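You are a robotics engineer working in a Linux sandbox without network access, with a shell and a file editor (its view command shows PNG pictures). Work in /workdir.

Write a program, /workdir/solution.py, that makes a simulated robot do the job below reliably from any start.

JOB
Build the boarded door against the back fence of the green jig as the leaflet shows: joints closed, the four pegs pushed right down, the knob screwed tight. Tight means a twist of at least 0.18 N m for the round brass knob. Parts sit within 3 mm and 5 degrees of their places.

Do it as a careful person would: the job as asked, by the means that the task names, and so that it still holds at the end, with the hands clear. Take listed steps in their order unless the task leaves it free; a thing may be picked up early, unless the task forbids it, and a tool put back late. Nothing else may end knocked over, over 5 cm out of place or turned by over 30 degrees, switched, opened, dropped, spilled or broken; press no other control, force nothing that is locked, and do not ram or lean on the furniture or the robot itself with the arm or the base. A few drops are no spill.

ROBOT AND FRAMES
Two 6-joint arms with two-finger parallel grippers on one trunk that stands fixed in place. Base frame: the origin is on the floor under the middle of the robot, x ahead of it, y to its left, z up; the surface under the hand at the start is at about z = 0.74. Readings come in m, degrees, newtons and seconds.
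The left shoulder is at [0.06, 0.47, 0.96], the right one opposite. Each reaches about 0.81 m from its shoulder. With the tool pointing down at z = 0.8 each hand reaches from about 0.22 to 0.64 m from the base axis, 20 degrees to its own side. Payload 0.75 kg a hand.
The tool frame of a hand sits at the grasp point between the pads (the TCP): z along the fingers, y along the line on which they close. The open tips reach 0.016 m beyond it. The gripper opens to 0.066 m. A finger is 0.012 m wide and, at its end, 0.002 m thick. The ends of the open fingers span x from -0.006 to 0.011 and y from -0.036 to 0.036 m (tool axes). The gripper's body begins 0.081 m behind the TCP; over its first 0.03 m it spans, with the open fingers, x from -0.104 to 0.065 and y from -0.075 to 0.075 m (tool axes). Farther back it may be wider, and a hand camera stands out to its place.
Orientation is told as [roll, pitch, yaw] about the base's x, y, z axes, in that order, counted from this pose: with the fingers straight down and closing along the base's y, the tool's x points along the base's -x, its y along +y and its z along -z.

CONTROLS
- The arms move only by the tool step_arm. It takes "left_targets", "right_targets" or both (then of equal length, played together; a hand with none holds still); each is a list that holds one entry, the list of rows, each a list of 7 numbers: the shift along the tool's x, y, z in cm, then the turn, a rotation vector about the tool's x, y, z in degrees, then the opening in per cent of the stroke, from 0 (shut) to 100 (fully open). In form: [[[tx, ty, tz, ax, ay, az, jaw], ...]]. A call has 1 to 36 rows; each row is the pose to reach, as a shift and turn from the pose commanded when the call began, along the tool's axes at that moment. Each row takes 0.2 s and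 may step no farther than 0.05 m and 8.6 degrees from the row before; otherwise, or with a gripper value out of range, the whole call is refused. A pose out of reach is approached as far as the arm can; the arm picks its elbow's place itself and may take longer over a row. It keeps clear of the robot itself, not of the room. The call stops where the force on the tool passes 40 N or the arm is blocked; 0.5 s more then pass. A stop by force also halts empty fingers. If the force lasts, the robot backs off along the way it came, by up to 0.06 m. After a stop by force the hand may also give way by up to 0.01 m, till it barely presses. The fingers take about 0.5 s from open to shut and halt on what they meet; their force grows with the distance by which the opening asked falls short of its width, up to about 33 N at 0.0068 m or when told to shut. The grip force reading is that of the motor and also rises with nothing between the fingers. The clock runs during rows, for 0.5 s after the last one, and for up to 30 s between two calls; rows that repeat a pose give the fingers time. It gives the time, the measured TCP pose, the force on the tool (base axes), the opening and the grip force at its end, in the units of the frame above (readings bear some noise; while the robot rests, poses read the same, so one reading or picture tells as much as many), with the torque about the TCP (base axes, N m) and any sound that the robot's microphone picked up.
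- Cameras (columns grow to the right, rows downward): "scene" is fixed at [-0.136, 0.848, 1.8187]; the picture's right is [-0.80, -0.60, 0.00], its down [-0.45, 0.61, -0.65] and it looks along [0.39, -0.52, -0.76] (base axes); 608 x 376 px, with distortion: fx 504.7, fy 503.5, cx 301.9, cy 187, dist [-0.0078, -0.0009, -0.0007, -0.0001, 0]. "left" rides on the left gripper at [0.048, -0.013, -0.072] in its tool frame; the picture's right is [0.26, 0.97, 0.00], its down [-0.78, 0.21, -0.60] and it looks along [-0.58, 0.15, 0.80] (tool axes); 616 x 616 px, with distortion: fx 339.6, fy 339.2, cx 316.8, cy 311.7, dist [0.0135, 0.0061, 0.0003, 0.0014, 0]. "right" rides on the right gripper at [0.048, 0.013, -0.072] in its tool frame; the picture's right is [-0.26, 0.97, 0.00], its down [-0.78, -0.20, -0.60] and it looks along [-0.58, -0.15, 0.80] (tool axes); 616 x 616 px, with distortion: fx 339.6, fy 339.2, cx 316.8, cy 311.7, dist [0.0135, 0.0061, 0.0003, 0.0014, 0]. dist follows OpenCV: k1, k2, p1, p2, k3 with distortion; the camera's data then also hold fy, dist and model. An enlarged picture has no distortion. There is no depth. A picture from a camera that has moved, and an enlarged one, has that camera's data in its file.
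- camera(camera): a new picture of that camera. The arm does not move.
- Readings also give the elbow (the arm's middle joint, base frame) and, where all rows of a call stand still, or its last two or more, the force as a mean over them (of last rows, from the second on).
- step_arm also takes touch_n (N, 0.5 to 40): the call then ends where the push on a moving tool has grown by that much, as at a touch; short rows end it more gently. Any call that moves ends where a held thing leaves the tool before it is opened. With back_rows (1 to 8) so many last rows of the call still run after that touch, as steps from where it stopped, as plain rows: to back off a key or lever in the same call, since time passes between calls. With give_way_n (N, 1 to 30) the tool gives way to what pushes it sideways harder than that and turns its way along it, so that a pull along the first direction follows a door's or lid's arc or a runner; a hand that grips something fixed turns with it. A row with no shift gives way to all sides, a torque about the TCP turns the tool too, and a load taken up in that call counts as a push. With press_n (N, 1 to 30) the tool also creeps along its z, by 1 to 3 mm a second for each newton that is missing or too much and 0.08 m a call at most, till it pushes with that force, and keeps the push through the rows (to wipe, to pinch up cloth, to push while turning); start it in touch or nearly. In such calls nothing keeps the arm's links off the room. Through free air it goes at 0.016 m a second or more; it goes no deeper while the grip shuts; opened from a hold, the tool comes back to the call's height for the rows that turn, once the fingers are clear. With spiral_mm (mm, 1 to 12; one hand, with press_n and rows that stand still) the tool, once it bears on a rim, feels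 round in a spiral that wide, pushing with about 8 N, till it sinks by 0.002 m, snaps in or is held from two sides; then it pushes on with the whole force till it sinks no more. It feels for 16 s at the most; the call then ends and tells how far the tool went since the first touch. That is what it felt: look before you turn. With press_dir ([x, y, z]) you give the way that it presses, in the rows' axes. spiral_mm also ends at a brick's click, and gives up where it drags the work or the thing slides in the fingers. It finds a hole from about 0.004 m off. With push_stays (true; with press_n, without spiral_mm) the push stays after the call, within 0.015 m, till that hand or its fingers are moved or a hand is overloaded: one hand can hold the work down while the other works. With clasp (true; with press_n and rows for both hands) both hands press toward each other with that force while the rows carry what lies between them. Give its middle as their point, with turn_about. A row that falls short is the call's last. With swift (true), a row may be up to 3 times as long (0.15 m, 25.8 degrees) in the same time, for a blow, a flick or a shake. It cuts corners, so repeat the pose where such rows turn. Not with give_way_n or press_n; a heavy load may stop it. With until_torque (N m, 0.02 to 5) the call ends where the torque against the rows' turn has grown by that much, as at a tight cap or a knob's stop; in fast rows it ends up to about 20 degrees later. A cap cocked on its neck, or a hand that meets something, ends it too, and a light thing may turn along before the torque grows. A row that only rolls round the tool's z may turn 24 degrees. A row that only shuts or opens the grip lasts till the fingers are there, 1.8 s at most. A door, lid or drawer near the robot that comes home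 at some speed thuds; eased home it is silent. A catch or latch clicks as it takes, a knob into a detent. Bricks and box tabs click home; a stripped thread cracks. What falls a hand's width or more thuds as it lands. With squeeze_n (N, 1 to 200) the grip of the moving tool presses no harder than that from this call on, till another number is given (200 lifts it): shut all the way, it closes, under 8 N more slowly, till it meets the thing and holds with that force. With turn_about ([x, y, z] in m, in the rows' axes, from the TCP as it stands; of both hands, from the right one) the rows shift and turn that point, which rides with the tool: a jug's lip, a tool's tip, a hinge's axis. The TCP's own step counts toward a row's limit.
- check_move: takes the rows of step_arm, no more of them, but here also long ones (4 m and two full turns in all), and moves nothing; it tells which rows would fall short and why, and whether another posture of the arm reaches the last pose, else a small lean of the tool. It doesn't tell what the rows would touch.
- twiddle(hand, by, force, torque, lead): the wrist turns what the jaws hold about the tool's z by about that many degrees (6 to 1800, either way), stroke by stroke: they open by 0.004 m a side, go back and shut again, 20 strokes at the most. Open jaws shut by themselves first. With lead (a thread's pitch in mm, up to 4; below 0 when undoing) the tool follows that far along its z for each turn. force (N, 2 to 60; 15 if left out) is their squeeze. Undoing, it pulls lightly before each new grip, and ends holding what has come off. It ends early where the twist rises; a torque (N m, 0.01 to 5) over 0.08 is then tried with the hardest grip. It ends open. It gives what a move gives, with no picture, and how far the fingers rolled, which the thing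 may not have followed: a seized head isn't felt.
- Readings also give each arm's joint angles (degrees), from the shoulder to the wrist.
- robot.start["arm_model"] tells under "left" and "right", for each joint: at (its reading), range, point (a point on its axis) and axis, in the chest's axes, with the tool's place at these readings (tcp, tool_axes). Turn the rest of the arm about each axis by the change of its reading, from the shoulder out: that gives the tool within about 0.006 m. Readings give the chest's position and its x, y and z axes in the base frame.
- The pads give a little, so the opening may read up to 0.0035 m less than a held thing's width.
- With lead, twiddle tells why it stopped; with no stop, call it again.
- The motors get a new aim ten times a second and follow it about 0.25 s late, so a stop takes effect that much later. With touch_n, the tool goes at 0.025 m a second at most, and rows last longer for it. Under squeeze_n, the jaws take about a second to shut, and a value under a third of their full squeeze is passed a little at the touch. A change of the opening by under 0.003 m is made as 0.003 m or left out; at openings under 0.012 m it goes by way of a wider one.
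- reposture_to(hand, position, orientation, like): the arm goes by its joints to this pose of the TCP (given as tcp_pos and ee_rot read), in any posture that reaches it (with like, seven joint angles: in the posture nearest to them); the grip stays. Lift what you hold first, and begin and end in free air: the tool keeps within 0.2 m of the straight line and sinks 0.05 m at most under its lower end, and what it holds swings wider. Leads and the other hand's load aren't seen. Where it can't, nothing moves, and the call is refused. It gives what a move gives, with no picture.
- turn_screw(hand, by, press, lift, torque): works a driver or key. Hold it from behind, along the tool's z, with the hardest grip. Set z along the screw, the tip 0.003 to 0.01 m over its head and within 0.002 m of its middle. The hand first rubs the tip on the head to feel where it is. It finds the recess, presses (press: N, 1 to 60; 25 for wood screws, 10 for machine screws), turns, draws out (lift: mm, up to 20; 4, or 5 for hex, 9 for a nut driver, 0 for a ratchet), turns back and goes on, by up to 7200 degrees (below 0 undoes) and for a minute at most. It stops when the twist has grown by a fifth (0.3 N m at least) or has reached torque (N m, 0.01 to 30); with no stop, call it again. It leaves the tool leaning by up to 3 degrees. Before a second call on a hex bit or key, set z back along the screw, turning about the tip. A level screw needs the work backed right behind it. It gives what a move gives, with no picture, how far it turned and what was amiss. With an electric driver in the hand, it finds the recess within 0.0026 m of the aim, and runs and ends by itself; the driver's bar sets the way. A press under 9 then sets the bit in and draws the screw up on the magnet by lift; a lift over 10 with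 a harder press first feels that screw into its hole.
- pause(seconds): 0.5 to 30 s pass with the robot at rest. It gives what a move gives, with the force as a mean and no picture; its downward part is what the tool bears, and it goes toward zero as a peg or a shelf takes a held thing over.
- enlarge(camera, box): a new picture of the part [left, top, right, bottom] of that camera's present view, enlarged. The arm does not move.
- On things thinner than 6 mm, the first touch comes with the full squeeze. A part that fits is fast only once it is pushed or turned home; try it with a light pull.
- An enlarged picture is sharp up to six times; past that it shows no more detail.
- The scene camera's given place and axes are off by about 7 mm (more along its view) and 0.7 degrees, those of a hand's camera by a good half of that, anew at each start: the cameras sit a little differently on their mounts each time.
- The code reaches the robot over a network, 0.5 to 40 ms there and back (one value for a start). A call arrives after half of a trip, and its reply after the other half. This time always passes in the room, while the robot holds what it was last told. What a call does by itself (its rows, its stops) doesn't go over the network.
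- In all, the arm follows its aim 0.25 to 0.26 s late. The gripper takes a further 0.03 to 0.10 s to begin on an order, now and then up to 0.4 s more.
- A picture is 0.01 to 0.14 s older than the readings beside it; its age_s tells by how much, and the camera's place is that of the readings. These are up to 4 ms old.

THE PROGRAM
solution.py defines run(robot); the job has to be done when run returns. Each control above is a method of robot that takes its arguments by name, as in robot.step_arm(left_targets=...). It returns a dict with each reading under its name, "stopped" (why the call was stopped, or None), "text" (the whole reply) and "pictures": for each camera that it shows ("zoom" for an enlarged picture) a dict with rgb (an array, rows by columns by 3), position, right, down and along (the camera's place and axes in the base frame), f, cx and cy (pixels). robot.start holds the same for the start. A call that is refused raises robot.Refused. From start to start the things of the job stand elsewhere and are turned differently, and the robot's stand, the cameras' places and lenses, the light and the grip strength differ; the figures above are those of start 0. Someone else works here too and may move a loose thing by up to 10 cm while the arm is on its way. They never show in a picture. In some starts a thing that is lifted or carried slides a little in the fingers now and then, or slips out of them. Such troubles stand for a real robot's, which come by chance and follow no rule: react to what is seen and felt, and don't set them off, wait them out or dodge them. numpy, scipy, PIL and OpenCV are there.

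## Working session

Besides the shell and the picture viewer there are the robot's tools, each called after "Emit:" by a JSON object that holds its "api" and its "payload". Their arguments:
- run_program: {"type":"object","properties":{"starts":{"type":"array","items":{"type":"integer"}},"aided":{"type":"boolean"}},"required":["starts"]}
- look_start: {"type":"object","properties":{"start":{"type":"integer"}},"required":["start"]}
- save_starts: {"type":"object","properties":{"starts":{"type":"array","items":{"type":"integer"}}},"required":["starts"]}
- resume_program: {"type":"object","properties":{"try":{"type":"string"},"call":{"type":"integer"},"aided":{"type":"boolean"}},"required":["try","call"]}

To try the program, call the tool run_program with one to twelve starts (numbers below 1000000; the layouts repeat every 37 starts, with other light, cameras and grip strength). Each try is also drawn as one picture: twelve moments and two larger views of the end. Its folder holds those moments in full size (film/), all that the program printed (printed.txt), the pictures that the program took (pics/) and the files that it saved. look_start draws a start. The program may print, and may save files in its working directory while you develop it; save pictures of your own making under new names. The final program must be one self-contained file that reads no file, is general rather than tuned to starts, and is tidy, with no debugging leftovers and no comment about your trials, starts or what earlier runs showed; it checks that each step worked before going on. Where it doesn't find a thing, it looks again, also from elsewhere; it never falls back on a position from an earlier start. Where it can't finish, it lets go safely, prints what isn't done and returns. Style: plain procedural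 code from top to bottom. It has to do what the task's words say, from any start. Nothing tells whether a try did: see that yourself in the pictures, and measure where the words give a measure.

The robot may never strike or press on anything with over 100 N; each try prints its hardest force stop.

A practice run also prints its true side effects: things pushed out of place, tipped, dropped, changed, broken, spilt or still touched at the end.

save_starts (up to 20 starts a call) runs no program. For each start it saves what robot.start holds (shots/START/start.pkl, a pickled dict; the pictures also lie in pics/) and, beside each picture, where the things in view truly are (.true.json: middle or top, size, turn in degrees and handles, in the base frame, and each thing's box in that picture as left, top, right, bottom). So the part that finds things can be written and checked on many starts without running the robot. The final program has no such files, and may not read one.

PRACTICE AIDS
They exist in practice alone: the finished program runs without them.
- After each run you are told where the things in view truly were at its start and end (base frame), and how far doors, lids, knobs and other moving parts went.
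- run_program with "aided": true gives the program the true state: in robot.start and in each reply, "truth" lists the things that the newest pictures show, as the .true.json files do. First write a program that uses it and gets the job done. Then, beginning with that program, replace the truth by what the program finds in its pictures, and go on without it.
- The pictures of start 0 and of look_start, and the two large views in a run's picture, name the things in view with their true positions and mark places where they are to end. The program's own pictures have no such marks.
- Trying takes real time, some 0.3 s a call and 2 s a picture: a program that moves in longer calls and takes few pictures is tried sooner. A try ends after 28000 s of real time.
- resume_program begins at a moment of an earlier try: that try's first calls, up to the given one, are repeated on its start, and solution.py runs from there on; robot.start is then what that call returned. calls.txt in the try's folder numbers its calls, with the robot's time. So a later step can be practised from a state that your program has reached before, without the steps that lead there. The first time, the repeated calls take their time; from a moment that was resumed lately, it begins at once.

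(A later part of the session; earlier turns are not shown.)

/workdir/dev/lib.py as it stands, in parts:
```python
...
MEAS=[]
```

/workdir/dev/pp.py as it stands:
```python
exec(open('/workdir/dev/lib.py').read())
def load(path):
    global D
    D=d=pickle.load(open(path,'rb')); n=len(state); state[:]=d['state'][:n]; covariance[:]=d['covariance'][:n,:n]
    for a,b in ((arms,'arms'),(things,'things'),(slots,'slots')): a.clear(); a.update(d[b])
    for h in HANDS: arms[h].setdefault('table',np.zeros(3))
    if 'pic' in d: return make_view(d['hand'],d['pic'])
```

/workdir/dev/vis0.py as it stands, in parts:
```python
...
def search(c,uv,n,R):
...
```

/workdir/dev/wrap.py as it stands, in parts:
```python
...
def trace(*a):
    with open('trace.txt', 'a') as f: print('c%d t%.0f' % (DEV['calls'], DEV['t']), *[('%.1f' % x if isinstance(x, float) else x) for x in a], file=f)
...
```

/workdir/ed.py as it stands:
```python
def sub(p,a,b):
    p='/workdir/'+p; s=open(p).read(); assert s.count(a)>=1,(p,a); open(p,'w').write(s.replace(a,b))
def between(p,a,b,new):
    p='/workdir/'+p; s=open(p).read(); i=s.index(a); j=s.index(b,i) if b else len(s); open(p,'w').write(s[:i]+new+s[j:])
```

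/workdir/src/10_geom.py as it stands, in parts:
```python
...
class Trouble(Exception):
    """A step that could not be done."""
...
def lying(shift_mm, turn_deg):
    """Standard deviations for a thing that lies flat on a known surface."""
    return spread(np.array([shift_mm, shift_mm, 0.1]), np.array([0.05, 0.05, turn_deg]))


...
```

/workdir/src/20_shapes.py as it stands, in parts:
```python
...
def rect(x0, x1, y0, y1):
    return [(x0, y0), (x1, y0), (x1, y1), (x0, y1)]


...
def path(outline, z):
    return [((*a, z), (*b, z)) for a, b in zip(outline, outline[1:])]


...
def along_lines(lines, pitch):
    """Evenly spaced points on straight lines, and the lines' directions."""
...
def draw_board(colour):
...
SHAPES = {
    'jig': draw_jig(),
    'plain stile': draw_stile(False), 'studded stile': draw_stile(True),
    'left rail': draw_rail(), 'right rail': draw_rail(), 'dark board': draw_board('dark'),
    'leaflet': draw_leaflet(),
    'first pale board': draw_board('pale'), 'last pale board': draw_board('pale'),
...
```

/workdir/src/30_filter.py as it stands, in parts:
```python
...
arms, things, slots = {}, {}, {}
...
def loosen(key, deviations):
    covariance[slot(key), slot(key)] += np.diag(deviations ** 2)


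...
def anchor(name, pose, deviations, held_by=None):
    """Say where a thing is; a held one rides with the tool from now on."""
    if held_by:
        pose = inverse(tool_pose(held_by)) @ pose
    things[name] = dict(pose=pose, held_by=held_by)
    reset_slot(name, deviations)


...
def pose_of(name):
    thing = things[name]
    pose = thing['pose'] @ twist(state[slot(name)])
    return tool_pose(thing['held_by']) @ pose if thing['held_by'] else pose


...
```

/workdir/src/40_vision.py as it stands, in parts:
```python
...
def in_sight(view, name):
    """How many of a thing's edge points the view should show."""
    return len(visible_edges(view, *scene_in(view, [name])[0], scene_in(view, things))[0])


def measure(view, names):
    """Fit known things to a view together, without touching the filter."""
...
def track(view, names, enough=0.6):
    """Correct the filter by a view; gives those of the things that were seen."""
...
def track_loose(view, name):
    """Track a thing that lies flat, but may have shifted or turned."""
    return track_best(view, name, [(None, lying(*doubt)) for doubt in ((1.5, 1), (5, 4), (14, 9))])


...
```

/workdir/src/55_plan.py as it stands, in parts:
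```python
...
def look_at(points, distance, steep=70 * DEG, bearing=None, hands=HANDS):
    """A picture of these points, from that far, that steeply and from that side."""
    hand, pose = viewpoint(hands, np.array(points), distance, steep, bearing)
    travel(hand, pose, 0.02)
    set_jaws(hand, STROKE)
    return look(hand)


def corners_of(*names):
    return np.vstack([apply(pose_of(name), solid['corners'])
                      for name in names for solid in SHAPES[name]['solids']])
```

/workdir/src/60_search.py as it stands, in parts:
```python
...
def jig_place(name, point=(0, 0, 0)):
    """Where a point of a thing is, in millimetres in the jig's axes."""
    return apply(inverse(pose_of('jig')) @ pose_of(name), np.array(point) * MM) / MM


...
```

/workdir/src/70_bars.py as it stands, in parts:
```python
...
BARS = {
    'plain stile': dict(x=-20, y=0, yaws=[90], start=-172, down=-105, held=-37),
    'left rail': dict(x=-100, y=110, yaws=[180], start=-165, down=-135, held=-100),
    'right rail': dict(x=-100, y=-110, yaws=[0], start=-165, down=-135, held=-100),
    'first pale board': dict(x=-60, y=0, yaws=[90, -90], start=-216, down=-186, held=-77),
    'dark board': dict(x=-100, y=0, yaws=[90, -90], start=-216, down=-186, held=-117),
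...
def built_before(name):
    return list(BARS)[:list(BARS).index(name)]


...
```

View /tmp/s.png

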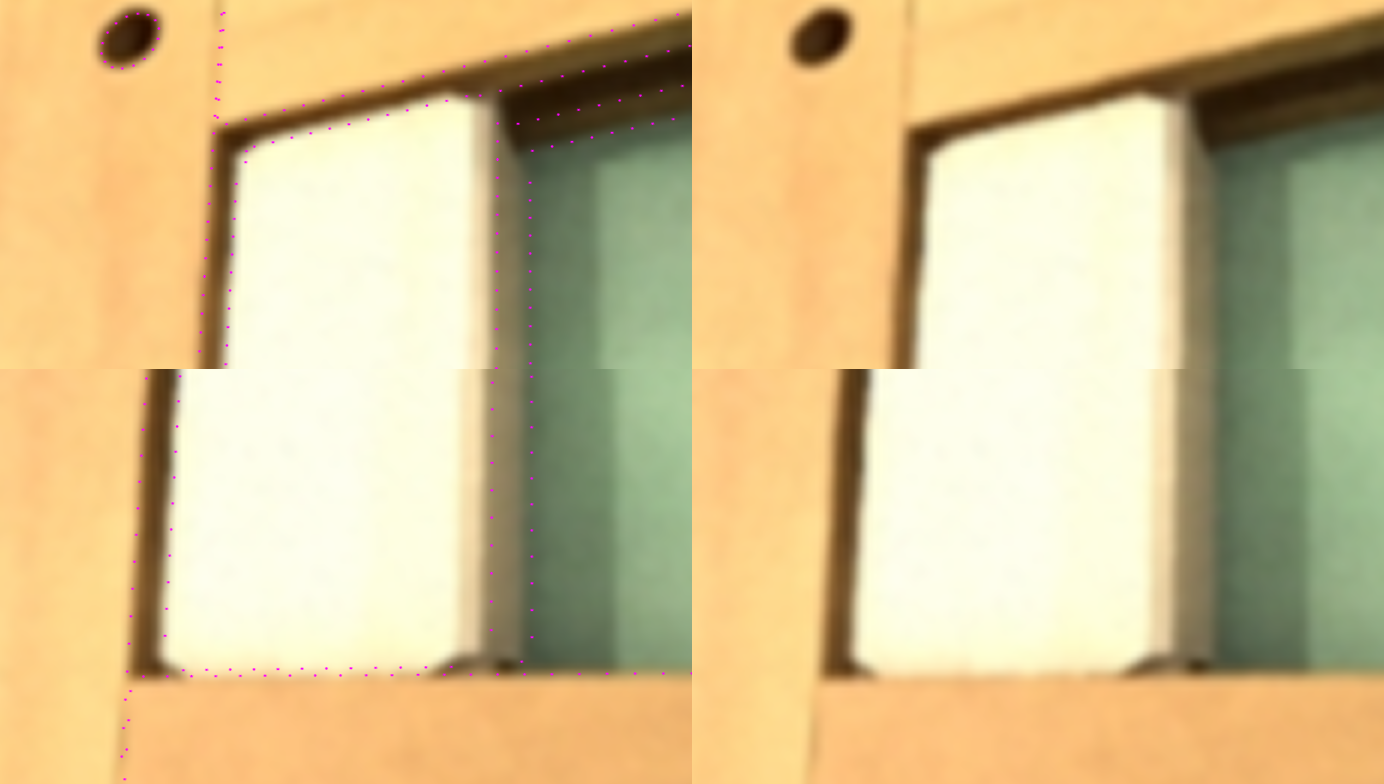

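```bash
cd /workdir && export OMP_NUM_THREADS=1 && cat > dev/h2.py <<'E'
exec(open('/workdir/dev/pp.py').read())
import re
cases=[]
for d in sorted(glob.glob('runs/027_*')):
    for l in open(d+'/trace.txt'):
        m=re.search(r' v(\d+) j:\S+ ps:\S+ lr:\S+ rr:\S+ fpb:',l)
        if m and (d,int(m[1])) not in cases: cases.append((d,int(m[1])))
print(len(cases))
def board(variant,colour):
    s=draw_board(colour)
    if variant:
        top=rect(-87,87,-17.7,17.7); p,w=along_lines(path(top[:2],16)+path(top[2:],16),3)
        s=dict(s,points=np.r_[s['points'],p],ways=np.r_[s['ways'],w])
    return s
for d,n in cases[::2]:
    out=[]
    for variant in (0,1):
        for b in BARS:
            if 'board' in b: SHAPES[b]=board(variant,SHAPES[b]['colour'])
        v=load(f'{d}/look{n:04d}.pkl')
        if any(t['held_by'] for t in things.values()): break
        names=[b for b in BARS if b in things and abs(jig_place(b)[1])<130 and in_sight(v,b)>=20]
        for b in names: loosen(b,lying(1,.5))
        f=measure(v,['jig']+names); out.append(' '.join(x for x in MEAS[-1].split() if 'b:' in x))
    if out: print(d[5:],n,' | '.join(out))
E
time python3 dev/h2.py
```

```text
47
027_start1 270 fpb:0.96 | fpb:0.72
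027_start1 286 fpb:0.29 | fpb:0.30
027_start1 302 fpb:0.82 | fpb:0.57
027_start1 406 fpb:0.72 | fpb:0.58
027_start1 422 fpb:0.64 | fpb:0.13
027_start1 438 fpb:0.53 | fpb:0.42
027_start1 444 fpb:0.59 | fpb:0.49
027_start15 322 fpb:0.80 | fpb:0.78
027_start15 368 fpb:0.99 db:0.56 | fpb:0.86 db:0.62
027_start15 412 fpb:0.76 db:0.71 lpb:0.59 | fpb:0.72 db:0.77 lpb:0.64
027_start15 459 fpb:0.93 db:0.80 lpb:0.98 | fpb:0.86 db:0.76 lpb:0.69
027_start2 264 fpb:0.75 | fpb:0.62
027_start2 310 fpb:0.99 db:0.92 | fpb:0.69 db:0.93
027_start2 383 fpb:0.76 db:0.26 | fpb:0.62 db:0.29
027_start2 400 fpb:0.82 db:0.71 | fpb:0.89 db:0.80
027_start2 446 fpb:0.67 db:0.97 lpb:0.77 | fpb:0.57 db:0.95 lpb:0.61
027_start2 492 fpb:0.96 db:0.82 lpb:0.90 | fpb:0.98 db:0.78 lpb:0.69
027_start2 1256 fpb:0.81 db:0.90 | fpb:0.88 db:0.90 lpb:0.77
027_start8 253 fpb:0.69 | fpb:0.49
027_start8 270 fpb:0.75 | fpb:0.79
027_start8 292 fpb:0.79 | fpb:0.77
027_start8 342 fpb:0.99 db:0.95 | fpb:0.89 db:0.80
027_start8 388 fpb:0.90 db:0.91 lpb:0.73 | fpb:0.79 db:0.74 lpb:0.64
027_start8 430 fpb:0.93 db:0.93 lpb:0.94 | fpb:0.89 db:0.84 lpb:0.86
real	0m28.932s
user	0m28.917s
sys	0m0.252s
```

```bash
cd /workdir && python3 - <<'E'
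from ed import *
between('src/70_bars.py','def inspect(name):','def shortfalls',
'''def track_in_jig(view, name):
    """Track a bar that may have shifted in its lane; a fit beyond its place is a false one."""
    before = pose_of(name)
    if track_loose(view, name) and jig_place(name)[0] < BARS[name]['x'] + 2.5:
        return True
    anchor(name, before, lying(2, 1))
    return False


def inspect(name):
    """Measure a bar that is in the jig, together with those that are there before it."""
    names = built_before(name) + [name]
    for other in names:
        loosen(other, lying(1, 0.5))
    for _ in range(4):
        view = look_at(corners_of(*names), 0.26)
        seen = track(view, ['jig'] + names, 0.7)
        seen += [other for other in names if other not in seen and track_in_jig(view, other)]
        if name in seen:
            return
    raise Trouble('the %s is not where it was put' % name)


''')
E
./mk x5 && rm -rf runs/0[01]* runs/02[0-3]* 2>/dev/null; ls runs
```

```text
024_start0
024_start1
024_start10
024_start11
024_start2
024_start3
024_start4
024_start5
024_start6
024_start7
024_start8
024_start9
025_start12
025_start13
025_start14
025_start15
025_start16
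025_start17
025_start18
025_start19
026_start1
026_start15
026_start2
026_start8
027_start1
027_start15
027_start2
027_start8
```

Emit:
{"api": "run_program", "payload": {"starts": [1,2,8,10,11,7], "aided": true}}

```text
start 1: the program ran to its end; ended at 1517 s after 855 calls; force stops 0; side effects: none; picture: runs/028_start1/film.png
truly, at the start (base frame, m): plain stile middle [0.508, 0.181, 0.75], turned 3.0 degrees; studded stile middle [0.459, -0.225, 0.758], turned 177.0 degrees; door rail middle [0.497, 0.258, 0.75], turned -89.0 degrees; door rail middle [0.451, -0.338, 0.75], turned 81.0 degrees; pale door board middle [0.424, 0.324, 0.748], turned -5.0 degrees; dark door board middle [0.455, 0.435, 0.748], turned -174.0 degrees; pale door board middle [0.44, -0.469, 0.748], turned 144.0 degrees; walnut peg middle [0.583, 0.326, 0.758], turned 3.0 degrees; walnut peg middle [0.669, 0.325, 0.764], turned -73.0 degrees; walnut peg middle [0.679, 0.292, 0.764], turned -73.0 degrees; walnut peg middle [0.688, 0.26, 0.764], turned -73.0 degrees; brass knob rose middle [0.605, -0.355, 0.768], turned -96.0 degrees; round brass knob middle [0.598, -0.414, 0.781], turned -96.0 degrees; knob block middle [0.601, -0.385, 0.755], turned -96.0 degrees
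truly, at the end (base frame, m): plain stile middle [0.575, -0.025, 0.762], turned -90.0 degrees; studded stile middle [0.415, -0.025, 0.769], turned -90.0 degrees; door rail middle [0.495, 0.085, 0.762], turned -90.0 degrees; door rail middle [0.495, -0.135, 0.762], turned 90.0 degrees; pale door board middle [0.534, -0.025, 0.76], turned 90.0 degrees; dark door board middle [0.495, -0.025, 0.76], turned -90.0 degrees; pale door board middle [0.455, -0.025, 0.76], turned 90.0 degrees; walnut peg middle [0.57, -0.135, 0.77], turned -57.0 degrees; walnut peg middle [0.42, -0.135, 0.77], turned -79.0 degrees; short lattice strip middle [0.465, -0.714, 0.758], turned 0.0 degrees; knob block middle [0.601, -0.385, 0.755], turned -96.0 degrees; short lattice strip middle [0.465, -0.748, 0.758], turned 0.0 degrees; strip rack middle [0.465, -0.765, 0.747], turned -90.0 degrees; long lattice strip middle [0.465, -0.782, 0.758], turned 0.0 degrees
   ps4 ss3 lr5 rr3 db6 l7 fpb5 lpb3 pb5 kb4 k4 r4 p15 p25 p36 p46 pics 51 cpu 63 MB 303
The right rail takes another try: the right arm stopped: stopped in row 5 (right hand): the held thing left the tool; the commanded pose is now the measured one.
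The door is built.

start 2: the program ran to its end; ended at 1340 s after 764 calls; force stops 0; side effects: none; picture: runs/028_start2/film.png
truly, at the start (base frame, m): plain stile middle [0.457, 0.196, 0.75], turned 2.0 degrees; studded stile middle [0.418, -0.22, 0.758], turned 1.0 degrees; door rail middle [0.4, 0.26, 0.75], turned -90.0 degrees; door rail middle [0.379, -0.325, 0.75], turned 75.0 degrees; pale door board middle [0.372, 0.319, 0.748], turned 1.0 degrees; dark door board middle [0.372, 0.395, 0.748], turned -167.0 degrees; pale door board middle [0.389, -0.454, 0.748], turned -29.0 degrees; walnut peg middle [0.567, 0.374, 0.764], turned -86.0 degrees; walnut peg middle [0.57, 0.34, 0.764], turned -86.0 degrees; walnut peg middle [0.572, 0.306, 0.764], turned -86.0 degrees; walnut peg middle [0.575, 0.272, 0.764], turned -86.0 degrees; brass knob rose middle [0.602, -0.35, 0.768], turned -101.0 degrees; round brass knob middle [0.591, -0.409, 0.781], turned -101.0 degrees; knob block middle [0.597, -0.379, 0.755], turned -101.0 degrees
truly, at the end (base frame, m): plain stile middle [0.525, -0.025, 0.762], turned -90.0 degrees; studded stile middle [0.365, -0.026, 0.769], turned -90.0 degrees; door rail middle [0.445, 0.085, 0.762], turned -90.0 degrees; door rail middle [0.445, -0.135, 0.762], turned 90.0 degrees; pale door board middle [0.485, -0.025, 0.76], turned 90.0 degrees; dark door board middle [0.445, -0.025, 0.76], turned -90.0 degrees; pale door board middle [0.405, -0.025, 0.76], turned -90.0 degrees; walnut peg middle [0.37, -0.135, 0.77], turned 169.0 degrees; walnut peg middle [0.37, 0.085, 0.77], turned -101.0 degrees; walnut peg middle [0.52, -0.135, 0.77], turned -146.0 degrees; walnut peg middle [0.52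, 0.085, 0.77], turned -120.0 degrees; brass knob rose middle [0.366, -0.025, 0.774], turned -59.0 degrees; round brass knob middle [0.365, -0.026, 0.792], turned -64.0 degrees; short lattice strip middle [0.415, -0.714, 0.758], turned 0.0 degrees; peg block middle [0.57, 0.325, 0.749], turned -84.0 degrees; short lattice strip middle [0.415, -0.748, 0.758], turned 0.0 degrees
   ps3 ss2 lr2 rr2 db2 l5 fpb2 lpb3 pb3 kb3 k3 r3 p13 p23 p32 p43 pics 39 cpu 65 MB 317
The door is built.

start 8: the program ran to its end; ended at 1996 s after 1054 calls; force stops 0; side effects: none; picture: runs/028_start8/film.png
truly, at the start (base frame, m): plain stile middle [0.454, 0.221, 0.75], turned 180.0 degrees; studded stile middle [0.42, -0.168, 0.758], turned -172.0 degrees; door rail middle [0.328, 0.289, 0.75], turned -95.0 degrees; door rail middle [0.43, -0.264, 0.75], turned 96.0 degrees; pale door board middle [0.414, 0.379, 0.748], turned 5.0 degrees; dark door board middle [0.329, 0.497, 0.748], turned 6.0 degrees; pale door board middle [0.402, -0.386, 0.748], turned -157.0 degrees; walnut peg middle [0.582, 0.443, 0.764], turned -100.0 degrees; walnut peg middle [0.576, 0.41, 0.764], turned -100.0 degrees; walnut peg middle [0.57, 0.377, 0.764], turned -100.0 degrees; walnut peg middle [0.612, 0.297, 0.758], turned 142.0 degrees; brass knob rose middle [0.606, -0.304, 0.768], turned -119.0 degrees; round brass knob middle [0.577, -0.356, 0.781], turned -119.0 degrees; knob block middle [0.591, -0.33, 0.755], turned -119.0 degrees
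truly, at the end (base frame, m): plain stile middle [0.525, 0.025, 0.762], turned -90.0 degrees; studded stile middle [0.365, 0.025, 0.769], turned -90.0 degrees; door rail middle [0.445, 0.135, 0.762], turned -90.0 degrees; door rail middle [0.445, -0.085, 0.762], turned 90.0 degrees; pale door board middle [0.484, 0.025, 0.76], turned 90.0 degrees; dark door board middle [0.445, 0.025, 0.76], turned 90.0 degrees; pale door board middle [0.405, 0.025, 0.76], turned 90.0 degrees; brass knob rose middle [0.366, 0.026, 0.774], turned -70.0 degrees; round brass knob middle [0.365, 0.025, 0.792], turned -92.0 degrees; short lattice strip middle [0.415, -0.664, 0.758], turned 0.0 degrees; short lattice strip middle [0.415, -0.698, 0.758], turned 0.0 degrees; peg block middle [0.572, 0.395, 0.749], turned -101.0 degrees; strip rack middle [0.415, -0.715, 0.747], turned -90.0 degrees; long lattice strip middle [0.415, -0.732, 0.758], turned 0.0 degrees; knob block middle [0.591, -0.33, 0.755], turned -119.0 degrees; long lattice strip middle [0.415, -0.766, 0.758], turned 0.0 degrees
   ps1 ss1 lr1 rr2 db2 l3 fpb2 lpb2 pb1 kb2 k2 r2 p11 p22 p32 p41 pics 41 cpu 66 MB 316
The first pale board takes another try: the first pale board does not go home.
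The knob takes another try: the right arm stopped: stopped in row 2 (right hand): the held thing left the tool; the commanded pose is now the measured one.
The knob takes another try: the knob cannot be found.
The knob takes another try: no way to look there.
The knob takes another try: no way to look there.
Stopped, because the knob could not be fitted.  Not fitted: knob.

start 10: the program ran to its end; ended at 1810 s after 879 calls; force stops 0; side effects: bd knob on the floor; picture: runs/028_start10/film.png
truly, at the start (base frame, m): plain stile middle [0.494, 0.233, 0.75], turned -8.0 degrees; studded stile middle [0.553, -0.426, 0.758], turned -174.0 degrees; door rail middle [0.5, 0.31, 0.75], turned -90.0 degrees; door rail middle [0.482, -0.193, 0.75], turned -116.0 degrees; pale door board middle [0.475, 0.395, 0.748], turned 14.0 degrees; dark door board middle [0.497, 0.48, 0.748], turned 178.0 degrees; pale door board middle [0.438, -0.33, 0.748], turned 9.0 degrees; walnut peg middle [0.712, 0.36, 0.758], turned -108.0 degrees; walnut peg middle [0.634, 0.382, 0.764], turned -87.0 degrees; walnut peg middle [0.636, 0.348, 0.764], turned -87.0 degrees; walnut peg middle [0.684, 0.295, 0.758], turned 125.0 degrees; brass knob rose middle [0.652, -0.286, 0.768], turned -80.0 degrees; round brass knob middle [0.663, -0.345, 0.781], turned -80.0 degrees; knob block middle [0.658, -0.315, 0.755], turned -80.0 degrees
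truly, at the end (base frame, m): plain stile middle [0.625, 0.025, 0.762], turned -90.0 degrees; studded stile middle [0.465, 0.024, 0.769], turned -90.0 degrees; door rail middle [0.545, 0.135, 0.762], turned -90.0 degrees; door rail middle [0.545, -0.085, 0.762], turned 90.0 degrees; pale door board middle [0.585, 0.025, 0.76], turned 90.0 degrees; dark door board middle [0.546, 0.025, 0.76], turned -90.0 degrees; pale door board middle [0.506, 0.025, 0.76], turned -90.0 degrees; brass knob rose middle [0.465, 0.025, 0.775], turned -36.0 degrees; short lattice strip middle [0.515, -0.664, 0.758], turned 0.0 degrees; short lattice strip middle [0.515, -0.698, 0.758], turned 0.0 degrees; strip rack middle [0.515, -0.715, 0.747], turned -90.0 degrees; long lattice strip middle [0.515, -0.732, 0.758], turned 0.0 degrees; peg block middle [0.633, 0.366, 0.749], turned -88.0 degrees; long lattice strip middle [0.515, -0.766, 0.758], turned 0.0 degrees
   ps3 ss1 lr3 rr2 db5 l5 fpb4 lpb2 pb4 kb1 k1 r1 p14 p24 p34 p43 pics 38 cpu 63 MB 305
The knob takes another try: the right arm stopped: stopped in row 6 (right hand): the held thing left the tool; the commanded pose is now the measured one.
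The knob takes another try: the knob cannot be found.
The knob takes another try: the knob cannot be found.
Stopped, because the knob could not be fitted.  Not fitted: knob.

start 11: the program ran to its end; ended at 1104 s after 590 calls; force stops 6, the hardest at 46 N; side effects: none; picture: runs/028_start11/film.png
truly, at the start (base frame, m): plain stile middle [0.333, 0.287, 0.75], turned -173.0 degrees; studded stile middle [0.413, -0.101, 0.758], turned -179.0 degrees; door rail middle [0.35, 0.36, 0.75], turned -90.0 degrees; door rail middle [0.389, -0.197, 0.75], turned 95.0 degrees; pale door board middle [0.349, 0.433, 0.748], turned 4.0 degrees; dark door board middle [0.294, 0.539, 0.748], turned -12.0 degrees; pale door board middle [0.308, -0.323, 0.748], turned 3.0 degrees; walnut peg middle [0.515, 0.506, 0.764], turned -89.0 degrees; walnut peg middle [0.515, 0.472, 0.764], turned -89.0 degrees; walnut peg middle [0.588, 0.336, 0.758], turned -126.0 degrees; walnut peg middle [0.57, 0.278, 0.758], turned -127.0 degrees; brass knob rose middle [0.53, -0.225, 0.768], turned -71.0 degrees; round brass knob middle [0.55, -0.282, 0.781], turned -71.0 degrees; knob block middle [0.54, -0.254, 0.755], turned -71.0 degrees; leaflet middle [0.714, 0.041, 0.873], turned -84.0 degrees
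truly, at the end (base frame, m): plain stile middle [0.475, 0.074, 0.762], turned -90.0 degrees; studded stile middle [0.413, -0.101, 0.758], turned -179.0 degrees; door rail middle [0.395, 0.185, 0.762], turned -91.0 degrees; door rail middle [0.395, -0.035, 0.762], turned 90.0 degrees; pale door board middle [0.435, 0.075, 0.76], turned -90.0 degrees; dark door board middle [0.396, 0.075, 0.76], turned -90.0 degrees; pale door board middle [0.356, 0.076, 0.76], turned -90.0 degrees; walnut peg middle [0.515, 0.506, 0.764], turned -89.0 degrees; walnut peg middle [0.515, 0.472, 0.764], turned -89.0 degrees; walnut peg middle [0.588, 0.336, 0.758], turned -126.0 degrees; walnut peg middle [0.57, 0.278, 0.758], turned -127.0 degrees; brass knob rose middle [0.53, -0.225, 0.768], turned -71.0 degrees; round brass knob middle [0.55, -0.282, 0.781], turned -71.0 degrees; short lattice strip middle [0.365, -0.614, 0.758], turned 0.0 degrees; short lattice strip middle [0.365, -0.648, 0.758], turned 0.0 degrees; strip rack middle [0.365, -0.665, 0.747], turned -90.0 degrees
   ps6 ss6 lr6 rr6 db7 l10 fpb7 lpb6 pb9 kb8 k8 r8 p19 p29 p39 p49 pics 35 cpu 58 MB 303
The right rail takes another try: the right rail is not there.
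The dark board takes another try: the dark board does not go home.
The studded stile takes another try: the right arm stopped: stopped in row 4 (right hand): the force on the tool passed its limit at 41 N (the readings are from after the stop); the commanded pose is now the measured one.
The studded stile takes another try: the right arm stopped: stopped in row 4 (right hand): the force on the tool passed its limit at 43 N (the readings are from after the stop); the commanded pose is now the measured one.
The studded stile takes another try: the right arm stopped: stopped in row 4 (right hand): the force on the tool passed its limit at 43 N (the readings are from after the stop); the commanded pose is now the measured one.
The studded stile takes another try: the right arm stopped: stopped in row 2 (right hand): the force on the tool passed its limit at 40 N (the readings are from after the stop); the commanded pose is now the measured one.
The studded stile takes another try: the right arm stopped: stopped in row 4 (right hand): the force on the tool passed its limit at 46 N (the readings are from after the stop); the commanded pose is now the measured one.
The studded stile takes another try: the right arm stopped: stopped in row 4 (right hand): the force on the tool passed its limit at 44 N (the readings are from after the stop); the commanded pose is now the measured one.
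Stopped, because the studded stile could not be fitted.  Not fitted: studded stile, peg 1, peg 2, peg 3, peg 4, rose, knob.

start 7: the program ran to its end; ended at 1439 s after 855 calls; force stops 0; side effects: none; picture: runs/028_start7/film.png
truly, at the start (base frame, m): plain stile middle [0.558, 0.276, 0.75], turned 4.0 degrees; studded stile middle [0.455, -0.13, 0.758], turned 175.0 degrees; door rail middle [0.469, 0.366, 0.75], turned -95.0 degrees; door rail middle [0.378, -0.344, 0.75], turned -125.0 degrees; pale door board middle [0.417, 0.453, 0.748], turned 6.0 degrees; dark door board middle [0.397, 0.532, 0.748], turned 179.0 degrees; pale door board middle [0.518, -0.315, 0.748], turned -89.0 degrees; walnut peg middle [0.661, 0.495, 0.758], turned -136.0 degrees; walnut peg middle [0.727, 0.353, 0.758], turned 10.0 degrees; brass knob rose middle [0.585, -0.221, 0.768], turned -82.0 degrees; round brass knob middle [0.593, -0.281, 0.781], turned -82.0 degrees; knob block middle [0.589, -0.251, 0.755], turned -82.0 degrees
truly, at the end (base frame, m): plain stile middle [0.575, 0.074, 0.762], turned -90.0 degrees; studded stile middle [0.415, 0.075, 0.769], turned -90.0 degrees; door rail middle [0.495, 0.184, 0.762], turned -90.0 degrees; door rail middle [0.495, -0.035, 0.762], turned 90.0 degrees; pale door board middle [0.535, 0.075, 0.76], turned 90.0 degrees; dark door board middle [0.495, 0.075, 0.76], turned -90.0 degrees; pale door board middle [0.455, 0.075, 0.76], turned -90.0 degrees; walnut peg middle [0.57, -0.036, 0.77], turned 101.0 degrees; walnut peg middle [0.57, 0.185, 0.77], turned -169.0 degrees; walnut peg middle [0.42, 0.185, 0.77], turned 146.0 degrees; walnut peg middle [0.42, -0.035, 0.77], turned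 -11.0 degrees; brass knob rose middle [0.415, 0.074, 0.774], turned -51.0 degrees; round brass knob middle [0.415, 0.075, 0.792], turned -57.0 degrees; short lattice strip middle [0.465, -0.614, 0.758], turned 0.0 degrees; short lattice strip middle [0.465, -0.648, 0.758], turned 0.0 degrees; strip rack middle [0.465, -0.665, 0.747], turned -90.0 degrees
   ps6 ss6 lr6 rr7 db6 l12 fpb5 lpb8 pb7 kb8 k9 r8 p17 p28 p37 p48 pics 36 cpu 58 MB 303
The first pale board takes another try: the first pale board does not go home.
The door is built.
```

```bash
cd /workdir; for s in 8 10; do echo == $s; awk '/===== knob/{f=1} f' runs/028_start$s/trace.txt | head -60 | cut -c1-220; done
```

```text
== 8
c640 t1117 ===== knob
c640 t1117 # plan knob [(np.float64(0.5), 'right', 4)]
c641 t1119 glide right [364.4  27.1 821.7] miss [-0.7 -0.7 -1.1] 0.1 F [ 0.6  0.5 -4.5] o 49.8
c644 t1124   v644 kb:0.94 /1
c644 t1124     err kb(1.7,-0.1)
c644 t1124   v644 k:0.94 /6
c646 t1127 glide right [ 577.6 -356.7  808.8] miss [1.7 0.2 1. ] 0.3 F [-5.2 -0.4  0.7] o 45.7
c647 t1128 glide right [ 577.6 -356.7  808.8] miss [-0.1  0.6  0.2] 0.1 F [ 9.9  1.8 -2.1] o 45.7
c648 t1129 glide right [ 578.2 -356.5  792.8] miss [-1.1  0.  -1. ] 0.1 F [-1.9 -1.5  2. ] o 45.7
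c649 t1130 glide right [ 578.2 -356.5  792.8] miss [-0.2  0.5  0.1] 0.2 F [-8.1 -0.1  1.9] o 45.7
c652 t1134 glide right [ 579.  -356.   815.1] miss [-1.7 -0.3 -2.8] 0.5 F [-0.1  0.2 -4.1] o 26.5
c653 t1136 glide right [ 577.3 -356.3  832.3] miss [-0.9 -0.2 -3.3] 0.4 F [-1.5 -0.5 -4.3] o 26.5
c655 t1140   v655 j:0.98 ss:0.59 r:0.85 /1
c655 t1140     err ss(0.6,-0.0) r(-0.1,-0.8)
c655 t1140   v655 k:0.93 /1
c655 t1140 # over knob [ 9.9 14.9 15.6] 0.8
c656 t1143 glide right [365.   23.7 821.9] miss [0.6 0.4 0. ] 0.2 F [ 7.9 12.2 -2.9] o 26.5
c657 t1143   v657 j:0.93 ss:0.91 r:0.85 /2
c657 t1143     err ss(0.7,-0.2) r(0.1,-1.0)
c657 t1143   v657 k:0.96 /1
c657 t1143 # over knob [ 0.5 -0.   7.4] 0.1
c658 t1145 glide right [365.1  23.6 817.7] miss [-1.4 -1.8 -2.9] 0.6 F [-3.8 -7.2  1.7] o 26.5
c659 t1146 glide right [365.1  23.6 817.7] miss [1.6 3.  2.6] 0.7 F [ 5.2  7.7 -2.6] o 26.5
c660 t1147 glide right [365.1  23.6 817.7] miss [0.4 0.8 0.5] 0.2 F [ 5.8  9.6 -3.4] o 26.5
c661 t1148 glide right [365.1  23.6 817.7] miss [0.4 0.8 0.6] 0.2 F [ 6.5  9.7 -2.4] o 26.5
c662 t1149 glide right [365.1  23.6 817.7] miss [-0.3 -0.6 -0. ] 0.1 F [ 6.9 11.5 -3.3] o 26.5
c663 t1151 glide right [365.1  23.6 809.2] miss [-0.4 -0.2  1.7] 0.1 F [-3.5 -7.6  4.6] o 26.5
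c663 t1151 #   dip [-0.3 -0.7  3. ] -> [-0.4 -0.2 -3.8] [-3.5 -7.6  4.6]
c669 t1159   v669 j:0.90 ss:0.84 k:0.92 /23
c669 t1159     err ss(-0.4,-0.8) k(0.3,-0.7)
c670 t1163 glide right [365.2  24.2 811.7] miss [ 0.4 -0.5 -0.3] 0.4 F [ -6.2 -10.5  -0.2] o 44.5
c676 t1170 # knob 7.1 160 7.5 [] [-180.2   -0.1    0. ]
c681 t1177   v681 j:0.90 ss:0.88 k:0.91 /9
c681 t1177     err ss(-0.1,-1.2) k(-0.4,-1.2)
c682 t1178 glide right [364.6  24.8 809.7] miss [1.9 3.3 6. ] 1.1 F [ 9.  12.  -2.3] o 43.7
c683 t1180 glide right [364.6  24.8 809.7] miss [-0.6 -2.  -1.5] 0.5 F [-2.7 -2.9  0.8] o 43.7
c684 t1181 glide right [364.6  24.8 809.7] miss [-0.5 -1.8 -1.9] 0.6 F [ -7.4 -11.1   0.1] o 43.7
c685 t1182 glide right [364.6  24.8 809.7] miss [1.2 2.3 3.1] 0.8 F [ 6.3  7.7 -1.9] o 43.7
c686 t1183 glide right [364.6  24.8 809.7] miss [-0.8 -2.5 -3. ] 0.8 F [-4.2 -6.9  0.8] o 43.7
c687 t1184 glide right [364.6  24.8 809.7] miss [0.1 0.7 0.8] 0.2 F [ 3.4  4.4 -2.6] o 43.7
c693 t1192 # knob 4.9 160 6.5 [] [-180.     0.4    0.1]
c698 t1198   v698 j:0.90 ss:0.65 k:0.87 /15
c698 t1198     err ss(0.0,-0.4) k(-0.3,-0.4)
c699 t1200 glide right [363.7  25.6 808.2] miss [-2.1 -1.4 -2.8] 0.8 F [ -6.4 -11.    0.1] o 43.5
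c700 t1201 glide right [363.7  25.6 808.2] miss [0.4 1.  0.6] 0.3 F [ 7.7 12.8 -1.9] o 43.5
c701 t1202 glide right [363.7  25.6 808.2] miss [0.9 0.8 0.7] 0.4 F [ 6.6 11.8 -2.2] o 43.5
c702 t1203 glide right [363.7  25.6 808.2] miss [-0.2  0.1  0.6] 0.3 F [ 7.6 12.2 -1.6] o 43.5
c708 t1211 # knob 3.4 160 7.2 [] [-180.8    1.3    0.2]
c713 t1217   v713 j:0.90 ss:0.81 k:0.88 /6
c713 t1217     err ss(-0.8,-1.1) k(-1.0,-1.1)
c714 t1219 glide right [361.   25.9 807.5] miss [ 0.2 -0.9 -1.7] 0.4 F [-0.8 -2.8  1.2] o 43.7
c715 t1220 glide right [361.   25.9 807.5] miss [ 0.1  0.4 -1.2] 0.2 F [ 5.2  8.3 -2.3] o 43.7
c716 t1221 glide right [361.   25.9 807.5] miss [ 0.3  0.4 -0.3] 0.2 F [ 5.7 11.6 -3.4] o 43.7
c722 t1229 # knob 2.7 160 6.9 [] [-183.6    1.6    0.2]
c727 t1235   v727 j:0.90 ss:0.90 k:0.90 /6
c727 t1235     err ss(-0.1,-0.6) k(-0.5,-0.6)
c728 t1236 glide right [360.5  24.4 806.6] miss [ 0.1 -1.3 -3.5] 0.3 F [ 6.6 11.4 -1.4] o 43.7
c729 t1237 glide right [360.5  24.4 806.6] miss [ 0.6  0.8 -0.3] 0.3 F [-3.1 -5.6 -1.5] o 43.7
c730 t1238 glide right [360.5  24.4 806.6] miss [ 0.  -0.5  0.4] 0.2 F [ 2.7  4.5 -2.4] o 43.7
c736 t1246 # knob 1.7 160 7.0 [] [-183.9    0.1    0.2]
== 10
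c614 t1133 ===== knob
c614 t1133 # plan knob [(np.float64(inf), 'left', 0), (np.float64(inf), 'right', 20), (np.float64(3.2), 'right', 20), (np.float64(4.0), 'right', 30)]
c615 t1136 glide right [463.7  25.1 822.3] miss [0.2 0.3 1.4] 0.3 F [ 3.   3.7 -3.4] o 50.4
c618 t1141   v618 kb:0.92 /1
c618 t1141     err kb(-1.5,1.4)
c618 t1141   v618 k:0.99 /2
c620 t1144 glide right [ 659.7 -344.   809.9] miss [-0.2 -0.2  0.3] 0.2 F [-8.5 -1.8  1.6] o 46.5
c621 t1146 glide right [ 662.5 -343.6  794.2] miss [-0.2  0.1 -0. ] 0.2 F [-9.1 -2.3  0.9] o 46.5
c624 t1150 glide right [ 663.4 -343.2  816.1] miss [-1.4 -0.5 -3.4] 0.4 F [ 0.8  0.5 -4.2] o 26.7
c625 t1151 glide right [ 661.9 -343.7  832.8] miss [-0.2 -0.1 -1.5] 0.3 F [ 1.9  0.1 -3.9] o 26.7
c626 t1153 STOP stopped in row 6 (right hand): the held thing left the tool; the commanded pose is now the measured one
c627 t1155 heard: thud, thud, thud, thud
c629 t1158 glide right [ 577.4 -204.2  875.2] miss [ 3.5  2.5 15. ] 2.0 F [-0.2 -0.3 -2.7] o 36.0
c633 t1166 glide left [ 301.3  459.7 1046.1] miss [-0.1 -0.1 -0.1] 0.5 F [-0.8  0.9 -3.2] o 29.7
c639 t1176   v639 kb:0.44 /3
c641 t1179   v641 j:0.98 /1
c643 t1182   v643 j:0.90 /1
c645 t1186   v645 j:0.53 /1
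c647 t1189   v647 k:0.13 /0
c647 t1189   v647 kb:0.54 /1
c647 t1189   v647 kb:0.79 /2
c649 t1192   v649 kb:0.84 /6
c649 t1192     err kb(-1.4,0.9)
c651 t1196   v651 j:0.97 /1
c654 t1203   v654 j:0.98 /1
c657 t1211   v657 j:0.80 kb:0.85 /10
c657 t1211     err kb(-0.8,0.8)
c657 t1211   v657 k:0.32 /22
c660 t1218   v660 j:0.93 ps:0.91 lr:0.88 l:0.54 pb:0.69 p1:0.92 p2:0.94 kb:0.87 /21
c660 t1218   v660 j:0.94 ps:0.92 lr:0.90 pb:0.64 p1:0.92 p2:0.94 kb:0.87 /16
c660 t1218     err ps(-1.7,1.0) lr(-0.7,1.0) p1(-1.7,1.0) p2(-1.7,1.1) kb(-1.1,0.8)
c660 t1218   v660 k:0.40 /22
c662 t1223   v662 j:0.91 ps:0.91 rr:0.90 l:0.55 p2:0.94 /8
c662 t1223   v662 j:0.91 ps:0.92 rr:0.90 p2:0.96 /3
c662 t1223     err ps(-1.7,1.2) rr(-0.9,1.4) p2(-1.7,1.2)
c662 t1223   v662 k:0.53 /42
c665 t1230   v665 j:0.92 ps:0.95 rr:0.94 l:0.36 p2:0.97 kb:0.76 /10
c665 t1230   v665 j:0.93 ps:0.96 rr:0.94 p2:0.94 kb:0.74 /6
c665 t1230     err ps(-1.7,1.2) rr(-0.8,1.2) p2(-1.6,1.3) kb(-1.1,1.0)
c665 t1230   v665 k:0.40 /39
c667 t1234   v667 j:0.95 /1
c669 t1238   v669 j:0.94 /1
c672 t1248   v672 j:0.95 /1
c674 t1252   v674 j:0.72 /0
c676 t1256   v676 j:0.71 /0
c679 t1265   v679 l:0.90 /2
c679 t1265   v679 k:0.25 /10
c679 t1265   v679 k:0.22 /11
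c679 t1265   v679 k:0.17 /18
c679 t1265   v679 k:0.10 /12
c679 t1265   v679 k:0.22 /7
c679 t1265   v679 k:0.09 /6
c679 t1265   v679 k:0.10 /3
c679 t1265   v679 k:0.22 /17
c682 t1274   v682 k:0.26 /6
c682 t1274   v682 k:0.26 /20
c682 t1274   v682 k:0.22 /8
c682 t1274   v682 k:0.21 /6
c682 t1274   v682 k:0.23 /17
c682 t1274   v682 k:0.14 /1
```

View /workdir/runs/028_start10/film.png

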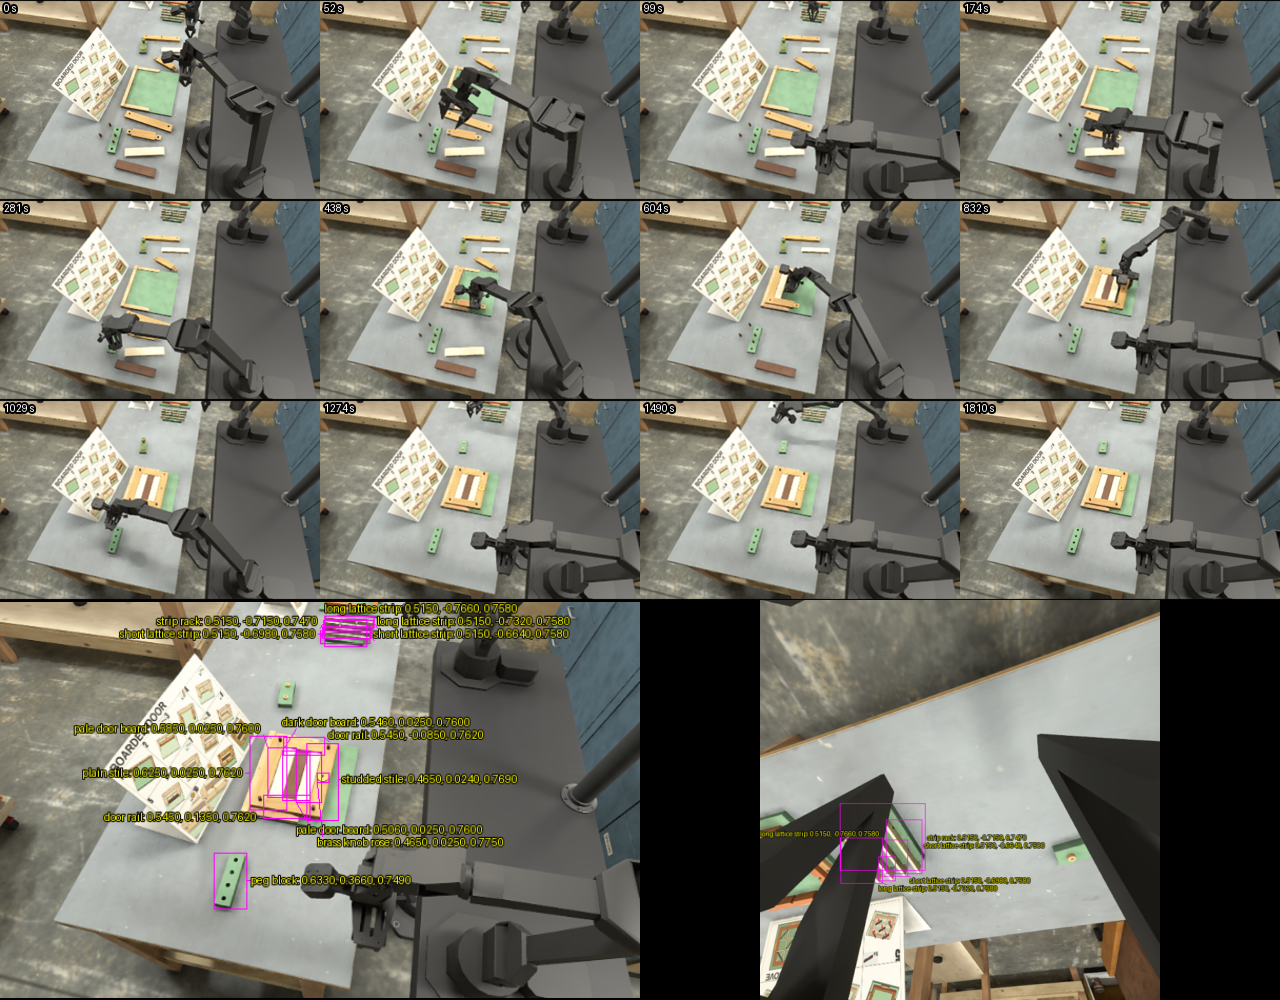

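```bash
cd /workdir && sed -n '622,631p' runs/028_start10/calls.txt | cut -c1-330; echo; grep -n "STOP" runs/027_start15/trace.txt runs/028_start1/trace.txt runs/028_start8/trace.txt | cut -c1-150; awk '/===== knob/{f=1} f' runs/027_start15/trace.txt | head -16 | cut -c1-200; echo; awk '/^c736 /{f=1} f' runs/028_start8/trace.txt | head -50 | cut -c1-200
```

```text
622 1147.0 s step_arm
623 1148.0 s pause
624 1149.7 s step_arm
625 1151.3 s step_arm
626 1153.4 s step_arm
627 1154.9 s pause
628 1156.1 s step_arm
629 1158.0 s step_arm
630 1161.8 s step_arm
631 1162.6 s reposture_to

runs/027_start15/trace.txt:705:c625 t1123 STOP stopped in row 5 (right hand): the held thing left the tool; the commanded pose is now the measured one
runs/028_start1/trace.txt:235:c258 t595 STOP stopped in row 5 (right hand): the held thing left the tool; the commanded pose is now the measured one
runs/028_start8/trace.txt:801:c775 t1290 STOP stopped in row 2 (right hand): the held thing left the tool; the commanded pose is now the measured one
c613 t1104 ===== knob
c613 t1104 # plan knob [(np.float64(1.7), 'right', 4)]
c614 t1106 glide right [408.   21.5 821.7] miss [-0.4 -0.3 -0.1] 0.0 F [ 0.9  0.9 -4.8] o 49.7
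c617 t1111   v617 l:0.95 kb:0.78 /23
c617 t1111     err kb(-8.6,-5.4)
c617 t1111   v617 k:0.96 /9
c617 t1111     err k(-9.1,-4.9)
c619 t1114 glide right [ 629.9 -342.2  810. ] miss [ 0.  -0.3 -0.8] 0.2 F [0.9 1.4 1.2] o 45.7
c620 t1116 glide right [ 630.5 -342.1  794. ] miss [ 0.5 -0.3  0.1] 0.1 F [1.  0.3 1.2] o 45.7
c623 t1120 glide right [ 630.7 -341.8  815.2] miss [-1.5 -0.2 -3.1] 0.2 F [ 1.1 -0.5 -4.1] o 26.6
c624 t1121 glide right [ 629.1 -342.   831.2] miss [-0.1  0.3 -1.5] 0.2 F [ 5.   1.5 -4. ] o 26.6
c625 t1123 STOP stopped in row 5 (right hand): the held thing left the tool; the commanded pose is now the measured one
c628 t1128 glide right [ 558.6 -214.5  870.4] miss [ 3.   2.5 15.3] 1.6 F [ 0.5  0.4 -4.2] o 36.0
c632 t1136 glide left [ 301.   459.2 1043.6] miss [-1.3  0.3 -1.1] 0.2 F [-0.5  0.6 -3.9] o 29.5
c637 t1144   v637 kb:0.51 /3
c640 t1152   v640 j:0.98 /0

c736 t1246 # knob 1.7 160 7.0 [] [-183.9    0.1    0.2]
c741 t1252   v741 j:0.90 ss:0.90 k:0.87 /3
c741 t1252     err ss(-0.3,-0.4) k(-0.6,-0.4)
c742 t1254 glide right [360.4  23.6 805.8] miss [0.8 0.4 2.8] 0.3 F [1.2 1.8 1.9] o 43.7
c743 t1255 glide right [360.4  23.6 805.8] miss [0.7 0.6 2.1] 0.3 F [-0.7 -1.   1.7] o 43.7
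c744 t1256 glide right [360.4  23.6 805.8] miss [0.9 0.9 1.6] 0.4 F [1.8 3.  0.8] o 43.7
c745 t1257 glide right [360.4  23.6 805.8] miss [ 0.1 -0.3 -1.3] 0.3 F [ -5.3 -10.1   1.2] o 43.7
c746 t1258 glide right [360.4  23.6 805.8] miss [-0.3 -1.1 -1.5] 0.4 F [ 3.9  6.7 -1.5] o 43.7
c747 t1259 glide right [360.4  23.6 805.8] miss [ 0.2 -0.6 -0.2] 0.2 F [ 5.3  9.  -3.1] o 43.7
c757 t1269 # knob 0.9 160 6.8 [] [-184.1   -0.7    0.2]
c762 t1275   v762 j:0.90 ss:0.69 k:0.92 /4
c762 t1275     err ss(-0.1,-1.0) k(-0.4,-1.0)
c763 t1277 glide right [359.6  23.  804.9] miss [ 0.2 -0.9  0.7] 0.3 F [-3.9 -5.9  0.9] o 43.5
c764 t1278 glide right [359.6  23.  804.9] miss [0.3 0.6 0.6] 0.3 F [ 5.2  6.9 -0.6] o 43.5
c775 t1290 STOP stopped in row 2 (right hand): the held thing left the tool; the commanded pose is now the measured one
c778 t1294 glide right [344.   28.7 845.1] miss [ 3.1  4.6 13.6] 2.3 F [ 1.6  2.9 -2.9] o 36.0
c782 t1303 glide left [ 300.1  461.9 1043.7] miss [-1.6  0.3 -0.8] 0.5 F [-0.6  0.2 -3.7] o 29.5
c787 t1310   v787 kb:0.83 /1
c787 t1310     err kb(1.7,-0.1)
c790 t1318   v790 j:0.91 /1
c795 t1330   v795 j:0.94 /2
c797 t1334   v797 j:0.32 ss:0.92 lr:0.89 pb:0.75 p3:0.92 /38
c797 t1334   v797 ss:0.91 lr:0.89 pb:0.72 p3:0.92 /41
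c797 t1334     err ss(-4.1,-1.4) lr(-3.6,-2.1) pb(-0.6,-0.7) p3(-4.2,-1.0)
c797 t1334   v797 k:0.32 /4
c799 t1339   v799 j:0.88 ss:0.43 lr:0.76 fpb:0.59 lpb:0.90 p3:0.96 r:0.65 /140
c799 t1339   v799 j:0.88 lr:0.70 fpb:0.79 lpb:0.90 p3:0.57 r:0.67 /66
c799 t1339   v799 j:0.89 lr:0.70 fpb:0.53 lpb:0.90 r:0.45 /61
c799 t1339   v799 j:0.89 lr:0.67 fpb:0.90 lpb:0.90 /18
c799 t1339     err lr(-3.4,-1.1) fpb(-2.6,0.7) lpb(0.6,0.3)
c799 t1339   v799 k:0.37 /3
c802 t1346   v802 j:0.33 ps:0.87 ss:0.68 lr:0.93 rr:0.86 fpb:0.93 lpb:0.82 kb:0.61 p2:0.96 p3:0.97 r:0.88 /82
c802 t1346   v802 ps:0.87 ss:0.66 lr:0.87 rr:0.86 fpb:0.93 lpb:0.84 kb:0.49 p2:0.96 p3:0.97 r:0.88 /67
c802 t1346   v802 ps:0.87 ss:0.67 lr:0.89 rr:0.86 fpb:0.93 lpb:0.82 p2:0.96 p3:0.97 r:0.88 /66
c802 t1346     err ps(-3.5,-1.1) ss(-3.5,-0.4) lr(-2.9,-0.8) rr(-3.5,-0.1) fpb(-3.0,0.3) lpb(0.3,-0.0) p2(-2.9,-1.5) p3(-3.6,-0.1) r(-3.0,0.9)
c802 t1346   v802 k:0.34 /24
c804 t1351   v804 j:0.40 ss:0.90 lr:0.67 p3:0.98 /10
c804 t1351   v804 ss:0.93 lr:0.81 p3:0.98 /12
c804 t1351     err ss(-3.4,-0.5) lr(-2.8,-0.8) p3(-3.6,-0.1)
c804 t1351   v804 k:0.40 /20
c807 t1360   v807 j:0.24 ps:0.78 ss:0.76 lr:0.83 rr:0.89 l:0.58 pb:0.66 p1:0.97 p2:0.95 p4:0.98 r:0.84 /80
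c807 t1360   v807 ps:0.78 ss:0.78 lr:0.83 rr:0.89 l:0.63 pb:0.71 p1:0.97 p2:0.95 p4:0.98 r:0.84 /83
c807 t1360     err ps(-3.2,-1.0) ss(-3.1,-0.4) lr(-2.5,-0.6) rr(-2.7,-1.0) pb(-0.7,-0.6) p1(-2.3,-1.3) p2(-2.5,-1.5) p4(-3.8,-0.3) r(-2.6,0.4)
c807 t1360   v807 k:0.34 /11
c809 t1366   v809 j:0.27 ss:0.75 rr:0.90 fpb:0.90 p4:0.95 r:0.91 /34
c809 t1366   v809 ss:0.76 rr:0.90 fpb:0.90 p4:0.95 r:0.91 /32
c809 t1366     err ss(-2.8,-0.4) rr(-2.6,-1.0) fpb(-2.5,0.3) p4(-3.3,-0.2) r(-2.2,0.2)
c809 t1366   v809 k:0.28 /18
c811 t1370   v811 j:0.50 ps:0.86 kb:0.85 /41
c811 t1370   v811 ps:0.85 kb:0.88 /23
```

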